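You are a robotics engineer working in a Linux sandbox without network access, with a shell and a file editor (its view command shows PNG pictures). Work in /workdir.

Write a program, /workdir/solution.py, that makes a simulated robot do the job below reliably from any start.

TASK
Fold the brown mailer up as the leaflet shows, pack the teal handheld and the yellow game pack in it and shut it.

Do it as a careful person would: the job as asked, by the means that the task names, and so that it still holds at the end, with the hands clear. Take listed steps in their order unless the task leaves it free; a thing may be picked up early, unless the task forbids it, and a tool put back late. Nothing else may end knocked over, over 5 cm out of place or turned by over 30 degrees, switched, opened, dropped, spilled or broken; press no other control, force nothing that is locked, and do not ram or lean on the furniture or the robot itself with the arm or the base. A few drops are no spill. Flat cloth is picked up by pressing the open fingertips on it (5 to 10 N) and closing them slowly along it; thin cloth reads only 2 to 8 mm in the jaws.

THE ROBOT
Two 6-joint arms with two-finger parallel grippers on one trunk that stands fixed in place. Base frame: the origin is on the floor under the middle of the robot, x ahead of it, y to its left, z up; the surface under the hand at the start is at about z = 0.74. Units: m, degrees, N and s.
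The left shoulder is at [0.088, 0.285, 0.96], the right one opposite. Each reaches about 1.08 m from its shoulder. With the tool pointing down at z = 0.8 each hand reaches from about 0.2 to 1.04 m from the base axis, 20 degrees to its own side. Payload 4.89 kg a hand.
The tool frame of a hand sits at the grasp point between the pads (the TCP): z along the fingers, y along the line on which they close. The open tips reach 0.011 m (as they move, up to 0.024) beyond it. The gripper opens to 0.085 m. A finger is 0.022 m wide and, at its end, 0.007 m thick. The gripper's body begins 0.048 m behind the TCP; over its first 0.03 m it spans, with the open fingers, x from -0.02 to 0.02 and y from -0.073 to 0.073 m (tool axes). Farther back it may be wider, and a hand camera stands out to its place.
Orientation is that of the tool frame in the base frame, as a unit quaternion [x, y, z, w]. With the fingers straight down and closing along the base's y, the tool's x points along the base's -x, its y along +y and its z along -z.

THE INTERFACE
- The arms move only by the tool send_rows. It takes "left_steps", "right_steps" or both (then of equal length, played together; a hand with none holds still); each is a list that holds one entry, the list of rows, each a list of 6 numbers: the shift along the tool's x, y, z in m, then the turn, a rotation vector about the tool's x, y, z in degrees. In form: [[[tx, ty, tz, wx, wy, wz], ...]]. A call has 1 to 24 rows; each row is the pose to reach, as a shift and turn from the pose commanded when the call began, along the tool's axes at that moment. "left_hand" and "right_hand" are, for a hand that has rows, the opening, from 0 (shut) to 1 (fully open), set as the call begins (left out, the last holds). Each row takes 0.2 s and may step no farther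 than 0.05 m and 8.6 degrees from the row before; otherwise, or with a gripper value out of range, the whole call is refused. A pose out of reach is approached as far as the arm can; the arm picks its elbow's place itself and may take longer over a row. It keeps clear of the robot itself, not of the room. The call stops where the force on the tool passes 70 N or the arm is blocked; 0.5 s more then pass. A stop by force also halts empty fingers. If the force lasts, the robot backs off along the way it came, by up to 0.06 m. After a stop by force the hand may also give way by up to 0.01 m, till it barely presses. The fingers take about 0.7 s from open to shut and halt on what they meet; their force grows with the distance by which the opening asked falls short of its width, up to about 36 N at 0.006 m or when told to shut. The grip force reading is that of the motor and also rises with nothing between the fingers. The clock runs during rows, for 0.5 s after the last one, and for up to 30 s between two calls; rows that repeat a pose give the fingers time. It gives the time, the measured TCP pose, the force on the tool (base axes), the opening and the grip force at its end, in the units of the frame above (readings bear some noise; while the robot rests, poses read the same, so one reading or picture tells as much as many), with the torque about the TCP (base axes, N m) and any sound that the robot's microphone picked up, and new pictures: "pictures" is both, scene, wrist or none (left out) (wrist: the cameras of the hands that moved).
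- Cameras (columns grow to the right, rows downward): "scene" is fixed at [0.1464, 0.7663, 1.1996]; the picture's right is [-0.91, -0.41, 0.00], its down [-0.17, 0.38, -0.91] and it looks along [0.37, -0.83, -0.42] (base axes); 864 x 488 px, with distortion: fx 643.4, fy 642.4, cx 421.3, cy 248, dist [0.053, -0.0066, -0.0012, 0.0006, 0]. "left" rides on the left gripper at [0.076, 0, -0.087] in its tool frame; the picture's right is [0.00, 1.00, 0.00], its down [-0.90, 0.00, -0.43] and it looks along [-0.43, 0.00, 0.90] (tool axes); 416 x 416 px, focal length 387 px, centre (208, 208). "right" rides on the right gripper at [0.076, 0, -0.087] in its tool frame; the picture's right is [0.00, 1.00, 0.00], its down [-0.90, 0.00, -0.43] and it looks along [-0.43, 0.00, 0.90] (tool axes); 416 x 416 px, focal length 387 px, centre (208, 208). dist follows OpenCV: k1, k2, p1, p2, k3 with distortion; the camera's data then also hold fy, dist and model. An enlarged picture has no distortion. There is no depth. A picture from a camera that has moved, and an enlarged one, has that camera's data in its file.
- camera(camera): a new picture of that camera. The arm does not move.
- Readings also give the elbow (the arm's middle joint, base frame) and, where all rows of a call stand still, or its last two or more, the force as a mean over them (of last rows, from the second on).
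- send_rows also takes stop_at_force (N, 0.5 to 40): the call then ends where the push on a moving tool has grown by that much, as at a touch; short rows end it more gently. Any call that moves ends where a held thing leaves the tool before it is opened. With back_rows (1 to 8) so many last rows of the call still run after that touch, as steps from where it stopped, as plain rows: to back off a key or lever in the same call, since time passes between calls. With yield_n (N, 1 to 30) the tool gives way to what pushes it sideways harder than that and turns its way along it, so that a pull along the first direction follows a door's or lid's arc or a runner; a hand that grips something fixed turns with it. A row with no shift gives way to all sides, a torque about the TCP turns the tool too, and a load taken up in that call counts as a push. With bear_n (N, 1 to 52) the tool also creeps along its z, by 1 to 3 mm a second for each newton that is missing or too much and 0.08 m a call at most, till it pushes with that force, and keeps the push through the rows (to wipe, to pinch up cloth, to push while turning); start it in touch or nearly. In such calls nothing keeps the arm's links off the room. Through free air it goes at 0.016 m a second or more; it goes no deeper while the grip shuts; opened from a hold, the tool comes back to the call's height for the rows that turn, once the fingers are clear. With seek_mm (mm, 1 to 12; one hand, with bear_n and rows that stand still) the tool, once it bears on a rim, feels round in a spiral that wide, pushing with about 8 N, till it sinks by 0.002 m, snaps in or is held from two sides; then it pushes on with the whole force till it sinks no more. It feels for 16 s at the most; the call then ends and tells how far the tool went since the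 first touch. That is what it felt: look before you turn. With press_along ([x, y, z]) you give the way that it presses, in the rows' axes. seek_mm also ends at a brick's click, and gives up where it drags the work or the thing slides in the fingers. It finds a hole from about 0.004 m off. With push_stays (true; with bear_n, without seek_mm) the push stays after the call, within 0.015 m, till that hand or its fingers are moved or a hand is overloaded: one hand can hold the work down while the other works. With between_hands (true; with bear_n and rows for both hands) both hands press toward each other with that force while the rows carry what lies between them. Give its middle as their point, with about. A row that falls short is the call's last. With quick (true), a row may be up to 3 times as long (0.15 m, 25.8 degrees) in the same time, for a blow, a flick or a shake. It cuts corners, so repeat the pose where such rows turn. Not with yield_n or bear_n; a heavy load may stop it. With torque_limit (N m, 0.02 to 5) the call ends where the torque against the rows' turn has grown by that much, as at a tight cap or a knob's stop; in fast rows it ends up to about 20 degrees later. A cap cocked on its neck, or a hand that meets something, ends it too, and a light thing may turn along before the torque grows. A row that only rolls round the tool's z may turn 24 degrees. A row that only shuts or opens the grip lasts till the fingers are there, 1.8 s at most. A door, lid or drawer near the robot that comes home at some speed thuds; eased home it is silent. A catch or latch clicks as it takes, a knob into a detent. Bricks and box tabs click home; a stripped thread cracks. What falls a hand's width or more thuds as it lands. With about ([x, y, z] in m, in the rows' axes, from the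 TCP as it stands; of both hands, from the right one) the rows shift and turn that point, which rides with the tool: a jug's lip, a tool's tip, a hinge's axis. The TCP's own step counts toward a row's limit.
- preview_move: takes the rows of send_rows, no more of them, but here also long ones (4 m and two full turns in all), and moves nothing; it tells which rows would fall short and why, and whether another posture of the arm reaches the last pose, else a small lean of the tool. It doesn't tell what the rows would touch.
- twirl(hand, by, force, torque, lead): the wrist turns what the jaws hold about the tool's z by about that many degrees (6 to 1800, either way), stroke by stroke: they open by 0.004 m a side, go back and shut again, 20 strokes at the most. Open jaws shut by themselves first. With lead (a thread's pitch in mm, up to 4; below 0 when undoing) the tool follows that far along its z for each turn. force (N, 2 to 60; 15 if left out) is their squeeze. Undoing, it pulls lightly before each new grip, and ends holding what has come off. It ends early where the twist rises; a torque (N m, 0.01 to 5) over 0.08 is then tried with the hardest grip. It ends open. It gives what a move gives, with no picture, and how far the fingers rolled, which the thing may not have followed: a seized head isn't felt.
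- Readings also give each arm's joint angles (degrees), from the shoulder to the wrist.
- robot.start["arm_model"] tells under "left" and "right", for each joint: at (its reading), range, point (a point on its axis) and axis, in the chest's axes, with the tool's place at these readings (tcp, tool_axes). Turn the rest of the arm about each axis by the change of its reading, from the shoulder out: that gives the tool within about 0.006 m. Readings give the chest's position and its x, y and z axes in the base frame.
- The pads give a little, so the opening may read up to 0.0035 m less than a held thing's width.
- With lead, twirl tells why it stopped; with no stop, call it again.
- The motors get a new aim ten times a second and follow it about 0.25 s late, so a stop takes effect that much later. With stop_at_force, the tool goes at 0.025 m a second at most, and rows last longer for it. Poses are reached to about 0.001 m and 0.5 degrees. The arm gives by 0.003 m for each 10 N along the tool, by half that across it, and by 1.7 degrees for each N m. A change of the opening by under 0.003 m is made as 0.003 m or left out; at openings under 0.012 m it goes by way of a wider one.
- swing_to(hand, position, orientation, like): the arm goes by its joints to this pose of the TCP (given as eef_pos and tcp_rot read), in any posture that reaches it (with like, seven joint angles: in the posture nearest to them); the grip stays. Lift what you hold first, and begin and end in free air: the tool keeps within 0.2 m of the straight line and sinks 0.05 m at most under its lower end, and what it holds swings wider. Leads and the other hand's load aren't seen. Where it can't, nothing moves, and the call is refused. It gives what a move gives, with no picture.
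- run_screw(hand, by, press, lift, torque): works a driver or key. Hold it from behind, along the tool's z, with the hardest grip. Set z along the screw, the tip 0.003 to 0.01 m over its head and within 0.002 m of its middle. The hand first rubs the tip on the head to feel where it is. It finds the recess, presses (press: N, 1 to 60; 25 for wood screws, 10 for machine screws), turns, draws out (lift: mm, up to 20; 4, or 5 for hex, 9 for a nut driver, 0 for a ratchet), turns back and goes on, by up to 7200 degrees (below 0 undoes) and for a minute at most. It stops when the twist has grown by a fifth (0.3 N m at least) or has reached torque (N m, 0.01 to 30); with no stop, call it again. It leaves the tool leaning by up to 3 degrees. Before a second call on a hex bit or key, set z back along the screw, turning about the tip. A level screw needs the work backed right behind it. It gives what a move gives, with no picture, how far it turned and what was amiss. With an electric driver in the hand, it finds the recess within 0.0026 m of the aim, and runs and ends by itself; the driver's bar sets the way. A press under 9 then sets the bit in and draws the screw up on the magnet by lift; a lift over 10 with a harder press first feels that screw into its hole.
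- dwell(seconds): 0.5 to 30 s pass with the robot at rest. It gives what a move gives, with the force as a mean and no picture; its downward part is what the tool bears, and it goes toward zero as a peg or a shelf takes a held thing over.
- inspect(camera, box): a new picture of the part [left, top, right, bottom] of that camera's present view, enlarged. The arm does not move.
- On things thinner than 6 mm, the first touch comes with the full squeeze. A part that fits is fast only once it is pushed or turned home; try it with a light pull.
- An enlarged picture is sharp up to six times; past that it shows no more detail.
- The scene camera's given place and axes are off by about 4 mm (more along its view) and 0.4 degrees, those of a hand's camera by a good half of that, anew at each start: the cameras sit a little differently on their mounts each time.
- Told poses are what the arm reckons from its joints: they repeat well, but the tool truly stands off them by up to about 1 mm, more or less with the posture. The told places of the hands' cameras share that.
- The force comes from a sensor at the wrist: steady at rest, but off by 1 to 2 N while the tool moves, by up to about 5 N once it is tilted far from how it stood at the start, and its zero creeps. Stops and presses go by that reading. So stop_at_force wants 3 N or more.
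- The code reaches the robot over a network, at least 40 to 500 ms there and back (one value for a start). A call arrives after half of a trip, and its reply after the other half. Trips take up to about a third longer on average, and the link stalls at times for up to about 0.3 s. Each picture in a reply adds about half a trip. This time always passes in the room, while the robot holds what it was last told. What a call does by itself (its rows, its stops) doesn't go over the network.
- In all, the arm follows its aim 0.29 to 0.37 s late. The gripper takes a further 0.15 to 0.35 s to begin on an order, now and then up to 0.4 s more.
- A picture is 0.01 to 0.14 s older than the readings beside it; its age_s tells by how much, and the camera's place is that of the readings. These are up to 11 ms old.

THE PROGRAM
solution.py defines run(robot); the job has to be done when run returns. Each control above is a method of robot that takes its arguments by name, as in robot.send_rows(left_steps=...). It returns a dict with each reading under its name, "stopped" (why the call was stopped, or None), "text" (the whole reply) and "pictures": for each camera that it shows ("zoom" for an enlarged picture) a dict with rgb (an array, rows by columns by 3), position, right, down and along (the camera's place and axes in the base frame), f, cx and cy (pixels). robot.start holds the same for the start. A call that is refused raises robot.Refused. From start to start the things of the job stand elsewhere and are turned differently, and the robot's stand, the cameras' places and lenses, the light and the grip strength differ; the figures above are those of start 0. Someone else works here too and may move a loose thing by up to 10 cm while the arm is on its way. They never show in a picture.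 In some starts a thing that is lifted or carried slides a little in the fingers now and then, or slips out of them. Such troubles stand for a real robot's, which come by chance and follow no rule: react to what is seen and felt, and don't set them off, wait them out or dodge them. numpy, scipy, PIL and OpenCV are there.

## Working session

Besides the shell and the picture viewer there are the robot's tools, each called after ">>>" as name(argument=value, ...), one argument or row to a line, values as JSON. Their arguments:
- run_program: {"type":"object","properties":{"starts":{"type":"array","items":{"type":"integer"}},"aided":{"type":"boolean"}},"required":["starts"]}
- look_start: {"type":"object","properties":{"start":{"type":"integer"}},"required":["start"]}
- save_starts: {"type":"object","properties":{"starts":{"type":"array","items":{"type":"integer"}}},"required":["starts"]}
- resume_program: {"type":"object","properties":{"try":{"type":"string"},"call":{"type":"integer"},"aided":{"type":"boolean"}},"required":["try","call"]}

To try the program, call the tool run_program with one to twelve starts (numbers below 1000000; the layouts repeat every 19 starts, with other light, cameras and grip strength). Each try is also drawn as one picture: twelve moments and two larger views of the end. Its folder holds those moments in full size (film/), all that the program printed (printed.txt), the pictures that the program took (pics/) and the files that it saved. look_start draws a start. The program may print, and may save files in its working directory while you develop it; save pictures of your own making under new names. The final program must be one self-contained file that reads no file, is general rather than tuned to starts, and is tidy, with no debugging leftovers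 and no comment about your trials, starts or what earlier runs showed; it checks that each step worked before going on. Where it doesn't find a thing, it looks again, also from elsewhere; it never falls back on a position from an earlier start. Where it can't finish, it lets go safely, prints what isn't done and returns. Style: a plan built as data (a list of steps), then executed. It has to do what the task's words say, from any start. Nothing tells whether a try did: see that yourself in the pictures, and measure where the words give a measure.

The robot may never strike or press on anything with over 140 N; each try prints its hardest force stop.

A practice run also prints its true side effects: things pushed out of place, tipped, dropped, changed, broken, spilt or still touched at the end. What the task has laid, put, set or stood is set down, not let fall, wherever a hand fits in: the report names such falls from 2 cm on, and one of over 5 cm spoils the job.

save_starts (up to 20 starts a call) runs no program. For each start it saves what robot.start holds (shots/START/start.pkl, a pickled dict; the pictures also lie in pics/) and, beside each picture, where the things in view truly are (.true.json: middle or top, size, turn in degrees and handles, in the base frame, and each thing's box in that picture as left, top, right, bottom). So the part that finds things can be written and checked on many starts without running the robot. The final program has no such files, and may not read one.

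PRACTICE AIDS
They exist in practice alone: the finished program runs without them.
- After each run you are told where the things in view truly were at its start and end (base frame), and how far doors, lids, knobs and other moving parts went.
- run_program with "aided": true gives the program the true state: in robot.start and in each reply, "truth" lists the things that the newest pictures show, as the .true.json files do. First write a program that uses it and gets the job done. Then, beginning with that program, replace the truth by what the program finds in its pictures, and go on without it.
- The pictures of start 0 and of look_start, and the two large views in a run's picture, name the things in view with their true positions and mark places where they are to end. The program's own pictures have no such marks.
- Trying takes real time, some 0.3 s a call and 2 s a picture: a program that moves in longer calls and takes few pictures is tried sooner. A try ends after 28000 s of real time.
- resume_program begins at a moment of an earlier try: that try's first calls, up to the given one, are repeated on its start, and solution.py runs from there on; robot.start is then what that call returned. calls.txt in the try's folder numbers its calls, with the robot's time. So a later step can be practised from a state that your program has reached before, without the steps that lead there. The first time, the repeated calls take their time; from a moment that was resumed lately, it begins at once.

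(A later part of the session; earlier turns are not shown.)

>>> resume_program(
  try="046_start4",
  call=123,
  aided=true,
)

```text
start 4: the program ran to its end; ended at 298 s after 44 calls; force stops 0; side effects: none; picture: runs/047_start4/film.png
truly, at the start (base frame, m): brown mailer middle [0.49, 0.09, 0.741], turned -96.0 degrees; teal handheld middle [0.609, -0.185, 0.749], turned 32.0 degrees; brown mailer inside top [0.494, 0.09, 0.743], turned -96.0 degrees; yellow game pack middle [0.657, 0.272, 0.748], turned -140.0 degrees; yellow cloth middle [0.69, -0.363, 0.756], its own corners [[0.665, -0.295, 0.741], [0.614, -0.378, 0.741], [0.744, -0.483, 0.741], [0.784, -0.305, 0.741]], 34% lying open; brown mailer right lid wing middle [0.649, -0.034, 0.741], turned to 0.0 degrees (shut 90.0, open 0.0); brown mailer right back ear middle [0.561, -0.036, 0.741], turned to 0.0 degrees (shut 90.0, open 0.0); brown mailer right inner wall middle [0.469, -0.1, 0.741], turned to 0.0 degrees (shut 90.0, open 0.0); mailer leaflet middle [0.927, -0.043, 0.873], turned -97.0 degrees; brown mailer right wall top middle [0.473, -0.068, 0.741], turned to 0.0 degrees (shut 90.0, open 0.0); brown mailer left inner wall middle [0.51, 0.279, 0.741], turned to 0.0 degrees (shut 90.0, open 0.0); brown mailer right outer wall middle [0.476, -0.035, 0.741], turned to -0.0 degrees (shut 90.0, open 0.0); brown mailer left wall top middle [0.507, 0.247, 0.741], turned to 0.0 degrees (shut 90.0, open 0.0); brown mailer left back ear middle [0.586, 0.198, 0.741], turned to 0.0 degrees (shut 90.0, open 0.0); brown mailer left lid wing middle [0.671, 0.177, 0.741], turned to 0.0 degrees (shut 90.0, open 0.0); brown mailer left outer wall middle [0.503, 0.215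, 0.741], turned to -0.0 degrees (shut 90.0, open 0.0)
truly, at the end (base frame, m): brown mailer middle [0.502, 0.05, 0.741], turned -90.0 degrees; teal handheld middle [0.609, -0.185, 0.749], turned 32.0 degrees; brown mailer inside top [0.506, 0.049, 0.743], turned -90.0 degrees; yellow game pack middle [0.657, 0.272, 0.748], turned -140.0 degrees; brown mailer right inner wall middle [0.501, -0.06, 0.809], turned to 69.9 degrees (shut 90.0, open 0.0); brown mailer left front ear middle [0.433, 0.166, 0.768], turned to -19.9 degrees (shut 90.0, open 0.0); brown mailer left lid wing middle [0.594, 0.155, 0.85], turned to -0.0 degrees (shut 90.0, open 0.0); brown mailer right wall top middle [0.501, -0.084, 0.791], turned to 27.7 degrees (shut 90.0, open 0.0); brown mailer right lid wing middle [0.593, -0.057, 0.85], turned to -0.0 degrees (shut 90.0, open 0.0); brown mailer tuck flap middle [0.625, 0.049, 0.923], turned to 8.7 degrees (shut 90.0, open 0.0); brown mailer right front ear middle [0.465, -0.044, 0.773], turned to 86.7 degrees (shut 90.0, open 0.0); brown mailer front wall middle [0.441, 0.05, 0.77], turned to 81.3 degrees (shut 90.0, open 0.0); brown mailer lid middle [0.593, 0.049, 0.849], turned to -14.7 degrees (shut 90.0, open 0.0); brown mailer right outer wall middle [0.501, -0.065, 0.765], turned to 51.1 degrees (shut 90.0, open 0.0); brown mailer left outer wall middle [0.502, 0.175, 0.742], turned to 0.1 degrees (shut 90.0, open 0.0); brown mailer left wall top middle [0.503, 0.208, 0.742], turned to -0.0 degrees (shut 90.0, open 0.0)
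truly, parts that move: brown mailer right lid wing turns from 90 (shut) to 0 (open) degrees: 0 at the start, 0 to 0 on the way, -0 at the end; brown mailer right back ear turns from 90 (shut) to 0 (open) degrees: 0 at the start, -14.1 to 146.8 on the way, 84.6 at the end; brown mailer right inner wall turns from 90 (shut) to 0 (open) degrees: 0 at the start, 0 to 127.7 on the way, 69.9 at the end; brown mailer right wall top turns from 90 (shut) to 0 (open) degrees: 0 at the start, -0.3 to 53.3 on the way, 27.7 at the end; brown mailer left inner wall turns from 90 (shut) to 0 (open) degrees: 0 at the start, 0 to 0 on the way, -0 at the end; brown mailer right outer wall turns from 90 (shut) to 0 (open) degrees: -0 at the start, -0.1 to 90.4 on the way, 51.1 at the end; brown mailer left wall top turns from 90 (shut) to 0 (open) degrees: 0 at the start, 0 to 0 on the way, -0 at the end; brown mailer left back ear turns from 90 (shut) to 0 (open) degrees: 0 at the start, -14.1 to 0 on the way, -0.5 at the end
#155 287s roll the right side wall in  FAILED @501,51,-90 (-0.6 1.9 -0.1) ro=0/90 rr=0/53 ri=25/115 front=74/81 back=70/80 
Trying to roll the right side wall in and lock it: end of test
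Not done: roll the right side wall in and lock it
```

```bash
cd /workdir; d=$(ls -d runs/* | sort -V | tail -1); cut -c1-210 $d/log.txt | head -16; ls $d/pics | grep png | tr '\n' ' '
```

```text
== roll the right side wall in and lock it
  #124 259s r 9 tip [237.4   0.6  90.7] F [ 0.6 -0.9 -0.1] g0.0 other 39 | f=81 b=73 rfe=87 rbe=84 rr=-0 ri=26 [0.501, 0.05, 0.741] -90.0
  #126 261s r 4 tip [206.1   0.5   6. ] F [ 0.6 -0.7 -0.3] g0.0 other 39 | f=81 b=73 rfe=87 rbe=84 ro=2 rr=2 ri=30 [0.501, 0.05, 0.741] -90.0
  #128 263s r 9 tip [160.8   0.1  71.4] F [ 2.   0.  -1.4] g0.0 other 39 | f=81 b=73 rfe=87 rbe=84 ro=34 rr=8 ri=44 [0.501, 0.05, 0.741] -90.0
  #130 265s r 6 tip [112.9   0.4  70.3] F [ 1.5 -0.3  1.5] g36.0 other 39 | f=81 b=73 rfe=87 rbe=84 ro=67 rr=12 ri=80 [0.501, 0.05, 0.741] -90.0
  #132 267s r 3 tip [104.6   0.4  67.4] F [ 1.5 -1.   2.6] g36.0 other 39 | f=81 b=73 rfe=87 rbe=84 ro=73 rr=12 ri=87 [0.501, 0.05, 0.741] -90.0
  #134 268s r 2 tip [97.4  0.8 64.4] F [ 1.5 -0.8  2.6] g36.0 other 39 | f=81 b=73 rfe=87 rbe=85 ro=79 rr=12 ri=93 [0.501, 0.05, 0.741] -90.0
  #136 270s r 3 tip [90.8  0.9 59.2] F [-1.7 -1.6  8. ] g37.1 other 39 | f=81 b=73 rfe=88 rbe=90 ro=83 rr=11 ri=102 [0.501, 0.05, 0.741] -90.0
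  #138 272s r 3 tip [84.8  1.1 53.3] F [-7.  -4.4 22.7] g40.9 other 38 | f=81 b=73 rfe=88 rbe=88 ro=84 rr=4 ri=112 [0.501, 0.05, 0.741] -90.0
  #140 274s r 4 tip [79.5  1.5 44.2] F [-2. -4.  9.] g50.5 other 41 stopped in row 4 (right hand): the held thing left the tool; the commanded pose is now the measured one | f=81 b=74 rfe=89 rbe=89 ro=86 rr=2 r
  #142 276s r 4 tip [81.6  1.4 41.7] F [ 4.4 -3.2  8.8] g36.8 other 41 stopped in row 4 (right hand): the held thing left the tool; the commanded pose is now the measured one | f=81 b=75 rfe=90 rbe=90 ro=90 rr=
  #144 279s r 4 tip [83.8  1.5 37.2] F [-11.4  -1.6  21.8] g33.6 other 40 | f=81 b=76 rfe=89 rbe=89 ro=90 rr=32 ri=117 [0.501, 0.05, 0.741] -90.0
  #146 280s r 3 tip [83.   1.5 31.8] F [-23.7  -3.4  28.3] g36.8 other 40 | f=81 b=76 rfe=89 rbe=89 ro=90 rr=39 ri=115 [0.502, 0.05, 0.741] -90.0
  #148 282s r 2 tip [81.7  1.6 28.5] F [-5.5 -2.6  9.7] g41.2 other 40 stopped in row 2 (right hand): the held thing left the tool; the commanded pose is now the measured one | f=81 b=77 rfe=89 rbe=89 ro=89 rr=
  #150 283s r 2 tip [83.8  1.8 29.7] F [-4.7 -3.7 10.9] g36.8 other 41 stopped in row 2 (right hand): the held thing left the tool; the commanded pose is now the measured one | f=81 b=78 rfe=89 rbe=89 ro=89 rr=
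  #152 285s r 2 tip [84.6  1.7 28.1] F [ 0.2 -2.5  7.3] g34.8 other 41 stopped in row 2 (right hand): the held thing left the tool; the commanded pose is now the measured one | f=81 b=79 rfe=89 rbe=89 ro=90 rr=
154_right.png 156_scene.png 158_scene.png 160_scene.png 162_scene.png 164_scene.png 166_scene.png 168_scene.png 170_scene.png 172_scene.png 174_scene.png 176_scene.png 178_scene.png 180_scene.png 182_scene.png 184_scene.png 186_scene.png 188_scene.png 190_scene.png 192_scene.png 194_scene.png 196_scene.png 198_scene.png 
```

```bash
cd /workdir; ls; wc -l src/*.py
```

```text
__pycache__
dbg.sh
dev
l.sh
last.sh
loc.sh
mk.sh
pics
r.sh
runs
shots
solution.py
src
start0
tmp
  178 src/10_geometry.py
  208 src/20_vision.py
  170 src/30_hands.py
  144 src/40_job.py
  296 src/50_folding.py
  105 src/60_packing.py
  118 src/70_plan.py
 1219 total
```

```bash
cd /workdir; cat src/10_geometry.py src/20_vision.py
```

```text
"""Folds the brown mailer as its leaflet shows, packs the handheld and the game pack in it and shuts it.

Lengths are in mm, angles in degrees and forces in N. The mailer's own frame has its origin on the table under
the middle of the floor panel, u to the right as seen from the front wall, v toward the lid and z up.
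A side is -1 for left and +1 for right. One hand holds the mailer down while the other folds it.
"""
from dataclasses import dataclass, field
from functools import partial
from itertools import product
from typing import Callable, Optional

import cv2
import numpy as np
from scipy.ndimage import map_coordinates
from scipy.spatial.transform import Rotation

LEFT, RIGHT = -1, 1
SIDE_NAME = {LEFT: "left", RIGHT: "right"}
U, V, UP = np.eye(3)
TABLE = 740.0


class Trouble(Exception):
    """Something did not go as it should; the step can be tried again."""


# ---------------------------------------------------------------------------------------------- geometry

def sin(angle):
    return np.sin(np.radians(angle))


def cos(angle):
    return np.cos(np.radians(angle))


def bearing(x, y):
    return np.degrees(np.arctan2(y, x))


def wrap(angle, period=360):
    return (angle + period / 2) % period - period / 2


def unit(vector):
    return np.asarray(vector, float) / np.linalg.norm(vector)


def turn(axis, angle):
    return cv2.Rodrigues(np.asarray(axis, float) * np.radians(angle))[0]


def axes(z, x):
    """The axes whose z is as given and whose x is as near as can be to the one given."""
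    z = unit(z)
    x = unit(x - z * np.dot(x, z))
    return np.column_stack([x, np.cross(z, x), z])


def frame(position, rotation=np.eye(3)):
    result = np.eye(4)
    result[:3, :3], result[:3, 3] = rotation, position
    return result


def on_table(state):
    """The frame of a thing that lies at state's x, y and yaw."""
    return frame((state["x"], state["y"], TABLE + state.get("z", 0)), turn(UP, state["yaw"]))


def carry(transform, points):
    return np.asarray(points, float) @ transform[:3, :3].T + transform[:3, 3]


def turn_between(start, end):
    return Rotation.from_matrix(start[:3, :3].T @ end[:3, :3]).as_rotvec(degrees=True)


def distance(start, end):
    """The shift and the turn from one frame to another."""
    return np.linalg.norm(end[:3, 3] - start[:3, 3]), np.linalg.norm(turn_between(start, end))


def blend(start, end, share):
    return frame(start[:3, 3] + (end[:3, 3] - start[:3, 3]) * share,
                 start[:3, :3] @ turn(turn_between(start, end), share))


def rectangle(u0, u1, v0, v1):
    return [(u0, v0), (u1, v0), (u1, v1), (u0, v1)]


def prism(outline, bottom, top):
    return np.array([(u, v, z) for z in (bottom, top) for u, v in outline])


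# ---------------------------------------------------------------------------------------------- the things

CARD = 2.7              # thickness of the board; the creases lie in its middle plane
HALF = CARD / 2
WALL_V = 56.4           # creases of the front and back walls
WALL = 59.0             # height of these walls
LID = 109.5
FLAP = 52.6
WING_U = 84.5           # creases of the lid's wings
EAR_U = 92.5            # creases of the ears
SIDE_U = 95.9           # creases of the outer side walls
RIDGE_U = 158.0         # middle of the strip that becomes a side wall's ridge
TAB_U = 218.3           # free edge of an inner side wall
RIDGE_TOP = 61.6
LID_HINGE = np.array([0, WALL_V, HALF + WALL])


def blank():
    """The mailer's panels as laid flat: name -> (parent, point on the crease, its axis, outline)."""
    lid_v = WALL_V + WALL
    flap_v = lid_v + LID
    flap = [(80.7, flap_v), (80.7, 256.5), (79.1, 264.5), (74.5, 271.3), (67.7, 275.9), (59.7, flap_v + FLAP)]
    ear = [(EAR_U, 59.3), (140.5, 59.3), (144, 63), (144, 97), (119, 111), (EAR_U, 113.5)]
    wing = [(WING_U, 118), (92, 119), (100, 122), (110, 130), (120, 141), (134.3, 163), (134.3, 199.5), (WING_U, 218)]
    inner = [(161.7, -53.6), (TAB_U, -50.6), (TAB_U, 50.6), (161.7, 53.6)]
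    panels = {
        "floor": (None, None, None, rectangle(-SIDE_U, SIDE_U, -WALL_V, WALL_V)),
        "front": ("floor", -WALL_V * V, -U, rectangle(-EAR_U, EAR_U, -lid_v, -WALL_V)),
        "back": ("floor", WALL_V * V, U, rectangle(-EAR_U, EAR_U, WALL_V, lid_v)),
        "lid": ("back", lid_v * V, U, rectangle(-WING_U, WING_U, lid_v, flap_v)),
        "flap": ("lid", flap_v * V, U, flap + [(-u, v) for u, v in flap[::-1]]),
    }
    for side, name in SIDE_NAME.items():
        for part, parent, crease, outline in (
                ("front ear", "front", EAR_U, [(u, -v) for u, v in ear]),
                ("back ear", "back", EAR_U, ear),
                ("wing", "lid", WING_U, wing),
                ("outer", "floor", SIDE_U, rectangle(SIDE_U, 154.8, -58, 58)),
                ("ridge", f"{name} outer", 154.8, rectangle(154.8, 161.7, -53.8, 53.8)),
                ("inner", f"{name} ridge", 161.7, inner)):
            panels[f"{name} {part}"] = (parent, side * crease * U, -side * V, [(side * u, v) for u, v in outline])
    return panels


class Mailer:
    """Its state holds x, y, yaw and the angle of each panel's crease."""
    name, colour = "mailer", "brown"
    panels = blank()
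    slabs = {name: prism(panel[3], -HALF, HALF) for name, panel in panels.items()}
    flat = {name: 0.0 for name in panels if name != "floor"}

    def solids(self, state):
        frames = {"floor": on_table(state) @ frame(HALF * UP)}
        for name in self.flat:
            parent, point, axis, _ = self.panels[name]
            fold = turn(axis, state[name])
            frames[name] = frames[parent] @ frame(point - fold @ point, fold)
        return [carry(frames[name], slab) for name, slab in self.slabs.items()]


@dataclass(frozen=True)
class Item:
    """A flat block with rounded corners. Its state holds x, y, z and the yaw of its length."""
    name: str
    colour: str
    length: float
    width: float
    height: float
    rounding: float

    def solids(self, state):
        half = np.array([self.length, self.width]) / 2 - self.rounding
        outline = [half * np.sign([cos(corner), sin(corner)]) + self.rounding * np.array([cos(angle), sin(angle)])
                   for corner in (45, 135, 225, 315) for angle in (corner - 45, corner, corner + 45)]
        return [carry(on_table(state), prism(outline, 1, self.height - 1))]


MAILER = Mailer()
HANDHELD = Item("handheld", "teal", 120, 52, 18, 8)
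GAME_PACK = Item("game pack", "yellow", 52, 42, 17, 2)


# ---------------------------------------------------------------------------------------------- seeing

COLOURS = {"brown": (12, 39.5, 0.17), "yellow": (39.5, 66, 0.42), "teal": (173, 205, 0.40)}  # hues, least saturation


def silhouette(shapes, size, scale=1.0):
    """A mask of the convex hulls of these sets of pixel positions."""
    mask = np.zeros(size, np.uint8)
    for pixels in shapes:
        corners = np.clip(((pixels + 0.5) * scale - 0.5) * 16, -1e5, 1e5).astype(np.int32)
        cv2.fillConvexPoly(mask, cv2.convexHull(corners), 1, shift=4)
    return mask


def block(size):
    return np.ones((size, size), np.uint8)


class View:
    """One picture with its camera. mount corrects the camera's told place: a shift and a turn in its own axes."""

    def __init__(self, picture, mount, occluders):
        rgb = picture["rgb"]
        self.focal, self.centre = picture["f"], np.array([picture["cx"], picture["cy"]]) - 0.5
        if "dist" in picture:
            lens = np.array([[self.focal, 0, self.centre[0]], [0, self.focal, self.centre[1]], [0, 0, 1]])
            rgb = cv2.undistort(rgb, lens, np.asarray(picture["dist"], float))
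        self.told = frame(1000 * np.asarray(picture["position"]),
                          axes(picture["along"], np.asarray(picture["right"], float)))
        self.mount, self.size, self.known = mount, rgb.shape[:2], {}
        self.rgb = (rgb / self.white(rgb) / 255).astype(np.float32)
        near = [part for part in occluders if (carry(np.linalg.inv(self.camera()), part)[:, 2] > 20).all()]
        self.hidden = cv2.dilate(silhouette([self.project(part) for part in near], self.size), block(9))

    @staticmethod
    def white(rgb):
        """The colour cast, from the grey parts of the picture."""
        pixels = rgb[::3, ::3].reshape(-1, 3).astype(float)
        high, low = pixels.max(1), pixels.min(1)
        grey = pixels[(high - low < 0.2 * high) & (high > 90) & (high < 252)]
        return np.median(grey / grey.mean(1, keepdims=True), 0) if len(grey) > 200 else np.ones(3)

    def camera(self):
        return self.told @ frame(self.mount[:3], turn(self.mount[3:], 1))

    def project(self, points):
        camera = self.camera()
        local = (points - camera[:3, 3]) @ camera[:3, :3]
        return local[..., :2] / np.maximum(local[..., 2:], 10) * self.focal + self.centre

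    def ground(self, pixels, height):
        """Where the rays of these pixels meet the plane at this height over the table."""
        camera = self.camera()
        rays = np.column_stack([(pixels - self.centre) / self.focal, np.ones(len(pixels))]) @ camera[:3, :3].T
        return camera[:2, 3] + rays[:, :2] * (TABLE + height - camera[2, 3]) / np.minimum(rays[:, 2:], -0.05)

    def open_at(self, pixels):
        """Which of these pixels lie in the picture and are not behind the robot."""
        return map_coordinates(self.hidden, np.moveaxis(pixels, -1, 0)[::-1], order=0, cval=1) == 0

    def area(self, colour):
        """For a colour: its mask, a small map of votes for and against it, and the distance from its edge."""
        if colour not in self.known:
            low, high, least = COLOURS[colour]
            fine = cv2.resize(cv2.GaussianBlur(self.rgb, (0, 0), 0.6), None, fx=2, fy=2, interpolation=cv2.INTER_CUBIC)
            hue, saturation, value = cv2.split(cv2.cvtColor(np.maximum(fine, 0), cv2.COLOR_RGB2HSV))
            mask = ((hue > low) & (hue < high) & (saturation > least) & (value > 0.08)).astype(np.uint8)
            mask = cv2.morphologyEx(cv2.morphologyEx(mask, cv2.MORPH_OPEN, block(3)), cv2.MORPH_CLOSE, block(7))
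            if colour != "brown":       # the items bear screens and labels within their colour
                outlines = cv2.findContours(mask, cv2.RETR_EXTERNAL, cv2.CHAIN_APPROX_SIMPLE)[0]
                mask = silhouette([outline[:, 0] for outline in outlines], mask.shape)
            outside, inside = (cv2.distanceTransform(part, cv2.DIST_L2, 5) for part in (1 - mask, mask))
            edge = np.minimum(outside, 200) - np.minimum(inside, 200) + mask - 0.5
            edge = cv2.resize(edge, self.size[::-1], interpolation=cv2.INTER_AREA) / 2
            votes = np.where(edge < 0, 1.0, -1.0) * (1 - self.hidden)
            if colour == "brown":       # an item may lie in or before the mailer
                votes[self.area("teal")[0] | self.area("yellow")[0]] = 0
            self.known[colour] = edge < 0, cv2.resize(votes, None, fx=0.5, fy=0.5, interpolation=cv2.INTER_AREA), edge
        return self.known[colour]

    def blobs(self, colour):
        """The pixels of each patch of this colour, the largest first."""
        count, labels, stats, _ = cv2.connectedComponentsWithStats(self.area(colour)[0].astype(np.uint8))
        order = sorted(range(1, count), key=lambda label: -stats[label, cv2.CC_STAT_AREA])
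        return [np.argwhere(labels == label)[:, ::-1] for label in order[:4] if stats[label, cv2.CC_STAT_AREA] > 40]

    def marks(self, solids):
        """Where thin dark lines lie on the table, apart from these solids: the leaflet's foot, a cloth's folds."""
        grey = cv2.GaussianBlur(self.rgb.min(2), (0, 0), 0.7)
        known = cv2.dilate(silhouette([self.project(solid) for solid in solids], self.size), block(17)) | self.hidden
        dark = (grey < 0.8 * cv2.morphologyEx(grey, cv2.MORPH_CLOSE, block(7))) & (known == 0)
        _, labels, stats, _ = cv2.connectedComponentsWithStats(dark.astype(np.uint8))
        return self.ground(np.argwhere(dark & (stats[labels, cv2.CC_STAT_AREA] > 15))[:, ::-1], 0)

    def overlap(self, thing, state):
        """Pixels of the thing's colour that it would cover in this state, less those of other colours."""
        votes = self.area(thing.colour)[1]
        return votes[silhouette([self.project(solid) for solid in thing.solids(state)], votes.shape, 0.5) > 0].sum()

    def outline(self, solids):
        """Samples of the visible outline of these solids, each as two corner numbers and a share between them."""
        shapes = [self.project(solid) for solid in solids]
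        covered = cv2.morphologyEx(silhouette(shapes, self.size), cv2.MORPH_CLOSE, block(7))
        samples, first = [], 0
        for pixels in shapes:
            hull = cv2.convexHull(pixels.astype(np.float32), returnPoints=False)[:, 0]
            for a, b in zip(hull, np.roll(hull, -1)):
                along = pixels[b] - pixels[a]
                count = min(int(np.linalg.norm(along) / 4), 120)
                if count:
                    shares = (np.arange(count) + 0.5) / count
                    points = pixels[a] + shares[:, None] * along
                    beside = points + 2.5 * unit((along[1], -along[0]))
                    free = map_coordinates(covered, beside.T[::-1], order=0, cval=1) == 0
                    samples += [(first + a, first + b, share) for share in shares[free & self.open_at(points)]]
            first += len(pixels)
        return np.array(samples).reshape(-1, 3)

    def misfit(self, thing, solids, samples):
        """How many pixels each sample of the outline lies outside the thing's colour."""
        corners, shares = np.vstack(solids)[samples[:, :2].astype(int)], samples[:, 2:]
        pixels = self.project(corners[:, 0] * (1 - shares) + corners[:, 1] * shares)
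        return map_coordinates(self.area(thing.colour)[2], pixels.T[::-1], order=1, mode="nearest")

    def agreement(self, thing, state):
        """The share of the thing's outline that the picture bears out."""
        solids = thing.solids(state)
        misfit = self.misfit(thing, solids, self.outline(solids))
        return np.sum(abs(misfit) < 2) / max(len(misfit), 30)


def climb(view, thing, state, free):
    """Changes the free entries of the state in ever smaller steps while its overlap grows."""
    best = view.overlap(thing, state)
    for step in (16, 8, 4, 2):
        for _ in range(8):
            before = best
            for name, sign in product(free, (1, -1)):
                trial = {**state, name: state[name] + sign * step * (0.5 if name == "yaw" else 1)}
                score = view.overlap(thing, trial)
                if score > best + (0 if name in PLACE else step):
                    state, best = trial, score
            if best == before:
                break
    return state


def refine(views, thing, state, free, mounts=()):
    """Fits the free entries of the state, and the given camera mounts, to the outlines in the views."""
    spread = np.array([50 if name in PLACE else 6 for name in free] + [3, 3, 4, 0.3, 0.3, 0.3] * len(mounts))
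    change = np.zeros(len(spread))

    def changed(by):
        for number, mount in enumerate(mounts):
            mount[:] = by[len(free) + 6 * number:][:6]
        return {**state, **{name: state[name] + amount for name, amount in zip(free, by)}}

    def misfits(by):
        solids = thing.solids(changed(by))
        return np.concatenate([view.misfit(thing, solids, part) for view, part in zip(views, samples)])

    for softness in (6, 3, 1.5, 1):
        samples = [view.outline(thing.solids(changed(change))) for view in views]
        for _ in range(3):
            misfit = misfits(change)
            slope = np.column_stack([(misfits(change + nudge) - misfits(change - nudge)) / (2 * nudge.sum())
                                     for nudge in np.diag(np.minimum(spread / 10, 0.3))])
            weighted = slope.T * 0.5 / (1 + (misfit / softness) ** 2) ** 2
            change -= np.linalg.solve(weighted @ slope + np.diag(spread ** -2.0),
                                      weighted @ misfit + change / spread ** 2)
    return changed(change)


PLACE = ["x", "y", "yaw"]


def match(view, thing, guesses, free=()):
    """The best fit that starts from one of these guesses, or None if the picture does not bear it out."""
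    if not guesses:
        return None
    free = PLACE + list(free)
    state = max((climb(view, thing, guess, free) for guess in guesses), key=partial(view.overlap, thing))
    state = refine([view], thing, state, free)
    return state if view.agreement(thing, state) > 0.55 else None


def search_mailer(view, folds):
    """Looks for the mailer, folded as given, all over the picture."""
    guesses = []
    for pixels, yaw in product(view.blobs("brown")[:2], range(0, 360, 15)):
        state = {**folds, "x": 0, "y": 0, "yaw": yaw}
        middle = np.vstack(MAILER.solids(state)).mean(0)
        state["x"], state["y"] = view.ground(pixels, middle[2] - TABLE).mean(0) - middle[:2]
        guesses.append(state)
    return match(view, MAILER, sorted(guesses, key=partial(view.overlap, MAILER))[-6:])


def search_item(view, item, height=0.0):
    """Looks for an item that lies at this height over the table, all over the picture."""
    for pixels in view.blobs(item.colour):
        (x, y), sides, yaw = cv2.minAreaRect(view.ground(pixels, height + item.height / 2).astype(np.float32))
        if 0.6 * item.length < max(sides) < item.length + 60 and 0.6 * item.width < min(sides) < item.width + 60:
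            state = match(view, item, [{"x": x, "y": y, "z": height, "yaw": yaw + more} for more in (0, 45, 90, 135)])
            if state:
                return state
    return None
```

```bash
cd /workdir; cat src/30_hands.py src/40_job.py
```

```text
# ---------------------------------------------------------------------------------------------- the hands

OPEN = 85.0
PAD = 11.0              # half the width of a finger
FINGER = 5.5            # thickness of a fingertip
CAMERA = np.array([76.0, 0, -87])   # in the tool's frame
CAMERA_TILT = 25.4


def tip_length(opening):
    """How far the fingertips reach beyond the TCP; they swing on links of 57.5 mm."""
    return np.sqrt(57.5 ** 2 - (opening / 2 - 5.7) ** 2) - 33.6


def tool(to_u=0, to_v=0, camera=-V):
    """The axes of a hand that points down and leans by these angles toward u and v, its camera on the given side."""
    return axes(-UP - U * np.tan(np.radians(to_u)) - V * np.tan(np.radians(to_v)), camera)


def tip(point, rotation, opening=0.0, toward=None, depth=0.0):
    """The pose that puts the middle between the fingertips on a point.

    With toward, it is the tip of the finger on that side, this deep behind its pad.
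    """
    across = 0 if toward is None else np.sign(toward @ rotation[:, 1]) * (opening / 2 + depth)
    return frame(point - rotation @ (0, across, tip_length(opening)), rotation)


def tips(points, rotation, opening=0.0):
    return [tip(point, rotation, opening) for point in points]


def girth(direction, rotation):
    """How far the shut fingertips reach from their middle in this direction."""
    return PAD * abs(direction @ rotation[:, 0]) + FINGER * abs(direction @ rotation[:, 1])


def proper(pose):
    """A mirrored pose made right-handed again; the gripper is its own mirror image."""
    return pose @ np.diag([1, np.sign(np.linalg.det(pose)), 1, 1])


class Rig:
    """The robot with its two hands and its newest readings."""

    def __init__(self, robot):
        self.robot, self.readings, self.clicks = robot, dict(robot.start), 0
        self.hands = {side: Hand(self, side) for side in SIDE_NAME}

    def call(self, control, **arguments):
        try:
            reply = getattr(self.robot, control)(**arguments)
        except self.robot.Refused as refusal:
            raise Trouble(f"the robot refused a move: {refusal}") from refusal
        self.readings.update(reply)
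        self.clicks += sum(line.count("click") for line in reply["text"].split("\n") if line.startswith("heard"))
        return reply

    def wait(self, seconds):
        self.call("dwell", seconds=seconds)

    def view(self, camera, mount):
        picture = self.call("camera", camera=camera)["pictures"][camera]
        return View(picture, mount, [part for hand in self.hands.values() for part in hand.solids()])


class Hand:
    """One arm. The poses and directions that it is given are in the frame `site`.

    That frame may be a mirror image, so that a move written for the right side serves the left side too.
    """

    def __init__(self, rig, side):
        self.rig, self.side, self.name = rig, side, SIDE_NAME[side]
        self.site, self.aim, self.mount = np.eye(4), self.measured(), np.zeros(6)
        self.loaded = False

    def reading(self, what):
        return np.asarray(self.rig.readings[f"{self.name}_{what}"], float)

    def measured(self):
        return frame(1000 * self.reading("eef_pos"), Rotation.from_quat(self.reading("tcp_rot")).as_matrix())

    def in_base(self, pose):
        return proper(self.site @ pose)

    def pose(self):
        """The pose last asked for."""
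        return proper(np.linalg.inv(self.site) @ self.aim)

    def fingertips(self):
        return carry(np.linalg.inv(self.site) @ self.measured(), (0, 0, tip_length(self.gap())))

    def gap(self):
        return 1000 * self.reading("finger_gap")

    def support(self):
        """The upward force on the tool."""
        return self.reading("ft_force")[2]

    def solids(self):
        """Convex parts that cover the gripper, its camera and the wrist."""
        half = self.gap() / 2
        parts = [prism([(48 * cos(angle), 48 * sin(angle)) for angle in range(0, 360, 45)], -300, -60),
                 prism(rectangle(-60, 100, -22, 22), -125, -66)]
        for side in SIDE_NAME:
            end = prism(rectangle(-PAD, PAD, side * half, side * (half + 9)), -10, tip_length(self.gap()))
            parts.append(np.vstack([end, prism(rectangle(-20, 20, side * 8, side * 73), -75, -55)]))
        return [carry(self.measured(), part) for part in parts]

    def view(self):
        return self.rig.view(self.name, self.mount)

    def move(self, *poses, opening=None, stride=40, rest=0, **options):
        """Goes through these poses and stays for some rows. True if it ended at a touch that was asked for."""
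        rows, last = [], self.aim
        for pose in [self.in_base(pose) for pose in poses] or [self.aim]:
            shift, angle = distance(last, pose)
            count = max(1, int(np.ceil(max(shift / stride, angle / 7.4))))
            rows += [blend(last, pose, (number + 1) / count) for number in range(count)]
            last = pose
        rows += [last] * rest
        if opening is not None:
            options[f"{self.name}_hand"] = float(np.clip(opening / OPEN, 0, 1))
        for _ in range(len(rows) // 24 + 5):
            stopped = self.play(rows[:24], options)
            if not stopped:
                rows = rows[24:]
                if not rows:
                    return False
            elif "left the tool" in stopped and not self.loaded:    # only card that the fingers brushed
                rows = rows[np.argmin([sum(distance(self.aim, row)) for row in rows[:24]]):]
            elif "stop_at_force" in options and "left the tool" not in stopped:
                return True
            else:
                break
        raise Trouble(stopped)

    def play(self, rows, options):
        """Sends one call's rows and tells why they were stopped, if they were."""
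        steps = [[*carry(np.linalg.inv(self.aim), row[:3, 3]) / 1000, *turn_between(self.aim, row)] for row in rows]
        reply = self.rig.call("send_rows", **{f"{self.name}_steps": [np.array(steps).tolist()]}, **options)
        short = f"{self.name} hand out of reach" in reply["text"]
        self.aim = self.measured() if reply["stopped"] or short else rows[-1]
        if short and not reply["stopped"] and max(distance(self.aim, rows[-1])) > 10:
            raise Trouble(f"the {self.name} hand can't reach so far")
        return reply["stopped"]

    def travel(self, *poses, opening=None):
        """Goes through free air, rolling the way round that the wrist allows, and comes to rest."""
        def roll(pose):
            return wrap(self.side * bearing(-pose[0, 0], -pose[1, 0]) - 20)

        if abs(roll(self.in_base(poses[0])) - roll(self.aim)) > 180:
            poses = (blend(self.pose(), poses[0], 0.5) @ frame(0, turn(UP, 180)), *poses)
        self.move(*poses, opening=opening, rest=1)
        self.aim = self.measured()

    def rise(self, height, **options):
        self.move(frame(height * UP) @ self.pose(), **options)

    def withdraw(self, length, **options):
        self.move(self.pose() @ frame(-length * UP), **options)

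    def bear(self, force, way=-UP, rest=5, **options):
        """Creeps this way until it pushes with this force."""
        along = self.aim[:3, :3].T @ self.site[:3, :3] @ way
        self.move(rest=rest, bear_n=force, press_along=along.tolist(), **options)


# ---------------------------------------------------------------------------------------------- keeping track

# Places of a hand's camera: ahead of, beside and over what it looks at, then the hand's roll and the camera's tilt.
OVERVIEWS = [(-20, 160, 470, 0, 14), (60, 230, 400, 100, 32), (-170, 190, 370, 48, 40)]
MAILER_VIEWS = [(-170, 190, 370, 48, 41), (-40, 250, 380, 85, 38), (-120, 150, 470, 30, 26)]
INTO_MAILER = (-25, 20, 370, 45, 8)
ITEMS = (HANDHELD, GAME_PACK)


def shift(state, other):
    return np.hypot(state["x"] - other["x"], state["y"] - other["y"])


class Job:
    """Where the things are, as last seen, and which hand holds the mailer how."""

    def __init__(self, robot):
        self.rig = Rig(robot)
        self.hands = self.rig.hands
        self.mailer = {**MAILER.flat, "x": 420, "y": 0, "yaw": -90}     # where to look first: before the robot
        self.items, self.obstacles, self.held = {}, np.zeros((0, 2)), None

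    def other(self, hand):
        return self.hands[-hand.side]

    def attend(self, hand):
        """Gives a hand the mailer's frame, mirrored if need be so that u points to the hand's own side."""
        hand.site = on_table(self.mailer) @ np.diag([-hand.side * np.sign(sin(self.mailer["yaw"]) or 1), 1, 1, 1])

    def stand(self, hand, station, thing=None):
        """Brings a hand's camera to a place from which it sees a thing, the wrist staying clear of the shelf."""
        ahead, beside, over, roll, tilt = station
        thing = thing or self.mailer
        rotation = turn(UP, hand.side * roll) @ tool(CAMERA_TILT - tilt, 0, -U)
        eye = (np.clip(thing["x"] + ahead, 200, 540 - max(over - 400, 0)),
               np.clip(thing["y"] - hand.side * beside, -330, 330), TABLE + over)
        hand.site = np.eye(4)
        goal = frame(eye - rotation @ CAMERA, rotation)
        if max(distance(hand.aim, goal)) > 12:
            hand.travel(goal, opening=OPEN)
        self.attend(hand)

    def loose_creases(self):
        locked = all(self.mailer[f"{name} outer"] == 90 for name in SIDE_NAME.values())
        return ["lid", "flap"] + ([] if locked else ["front", "back"])

    def look(self, hand, outcome=None):
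        """Finds the mailer anew and tells how far it has moved. Its creases may have come to outcome's angles."""
        expected = {**self.mailer, **(outcome or {})}
        free = list(dict.fromkeys(self.loose_creases() + list(outcome or {})))
        for station in MAILER_VIEWS:
            self.stand(hand, station)
            view = hand.view()
            seen = (match(view, MAILER, [expected] + [self.mailer] * bool(outcome), free)
                    or search_mailer(view, expected))
            if seen:
                moved = shift(seen, self.mailer) + 2 * abs(wrap(seen["yaw"] - self.mailer["yaw"]))
                self.mailer = seen
                self.attend(hand)
                return moved
        raise Trouble("the mailer can't be made out")

    def note_items(self, views):
        """Takes each item's place from the nearest of the views that shows it."""
        for item in ITEMS:
            sightings = [(np.linalg.norm(view.camera()[:3, 3] - on_table(state)[:3, 3]), state)
                         for view in views for state in [search_item(view, item)] if state]
            if sightings:
                self.items[item] = min(sightings, key=lambda sighting: sighting[0])[1]

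    def scan(self, item):
        """Looks all over the table for an item."""
        self.items.pop(item, None)
        for ahead, station, hand in product((0, 150), OVERVIEWS, self.hands.values()):
            if item not in self.items and not (self.held and self.held[0] is hand):
                self.stand(hand, station, {**self.mailer, "x": self.mailer["x"] + ahead})
                self.note_items([hand.view()])
                self.stand(hand, MAILER_VIEWS[0])
        if item not in self.items:
            raise Trouble(f"the {item.name} is nowhere to be seen")


def survey(job, _):
    """Finds the blank, the items and what else stands about, and corrects the hand cameras' places by the blank."""
    job.mailer = search_mailer(job.rig.view("scene", np.zeros(6)), MAILER.flat) or job.mailer
    views = []
    for hand in job.hands.values():
        hand.mount[:] = 0
        for station in OVERVIEWS:
            job.stand(hand, station)
            views.append(hand.view())
    seen = match(views[-1], MAILER, [job.mailer]) or search_mailer(views[-1], MAILER.flat)
    if not seen:
        raise Trouble("the blank can't be made out")
    job.mailer = refine(views, MAILER, seen, PLACE, [hand.mount for hand in job.hands.values()])
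    if min(view.agreement(MAILER, job.mailer) for view in views) < 0.6:
        raise Trouble("the pictures disagree on where the blank lies")
    job.note_items(views)
    for item in ITEMS:
        if item not in job.items:
            job.scan(item)
    solids = MAILER.solids(job.mailer) + [item.solids(state)[0] for item, state in job.items.items()]
    marks = np.vstack([view.marks(solids) for view in views])
    marks = marks[(marks[:, 0] > job.mailer["x"] - WALL_V) & (abs(marks - (500, 0)).max(1) < 450)]
    job.obstacles = np.unique(np.round(marks / 8), axis=0) * 8


# Strips of table about the mailer, each as its half width and its two ends along v.
FOOTPRINT = [(221, -58, 58), (144, -115, 115)]
ROOM_FOR_FINGERS = [(250, -20, 20), (221, -58, 58), (170, -145, 125), (125, 0, 210)]
ROOM_BEHIND = [(180, 0, 245)]


def clearance(state, points, strips):
    """How far the nearest of these points lies from the strips about a mailer in this state."""
    u, v = ((points - (state["x"], state["y"])) @ turn(UP, state["yaw"])[:2, :2]).T
    return min(np.max([abs(u) - half, near - v, v - far], 0).min(initial=1000) for half, near, far in strips)


def haul_path(start, goal, count):
    twist = wrap(goal["yaw"] - start["yaw"])
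    return [{**start, "x": start["x"] + (goal["x"] - start["x"]) * share, "yaw": start["yaw"] + twist * share,
             "y": start["y"] + (goal["y"] - start["y"]) * share} for share in np.linspace(0, 1, count)]


def choose_place(job):
    """Where to fold: square before the robot, within easy reach, on the table and with room for the hands."""
    start = job.mailer
    corners = [item.solids(state)[0][:, :2] for item, state in job.items.items()]
    edges = np.vstack([part + share * (np.roll(part, 1, 0) - part) for part in corners for share in (0, 0.33, 0.67)])
    everything = np.vstack([edges, job.obstacles])
    nearest = np.vstack(MAILER.solids({**start, **MAILER.flat}))[:, 0].min() + 120     # the floor stays on the table

    def cost(goal):
        room = min(clearance(goal, everything, ROOM_FOR_FINGERS), clearance(goal, job.obstacles, ROOM_BEHIND))
        sweep = [clearance(state, everything, FOOTPRINT) for state in haul_path(start, goal, 9)]
        awkward = max(400 - goal["x"], goal["x"] - 470, 0) + max(abs(goal["y"]) - 40, 0) / 2
        return (10 * max(12 - room, 0) + 10 * max(min(sweep[0], 12) - min(sweep), 0)
                + 5 * max(nearest - goal["x"], 0) + awkward + shift(goal, start) / 10)

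    places = product(range(350, 510, 10), range(-120, 121, 10))
    return min(({**start, "x": x, "y": y, "yaw": -90} for x, y in places), key=cost)
```

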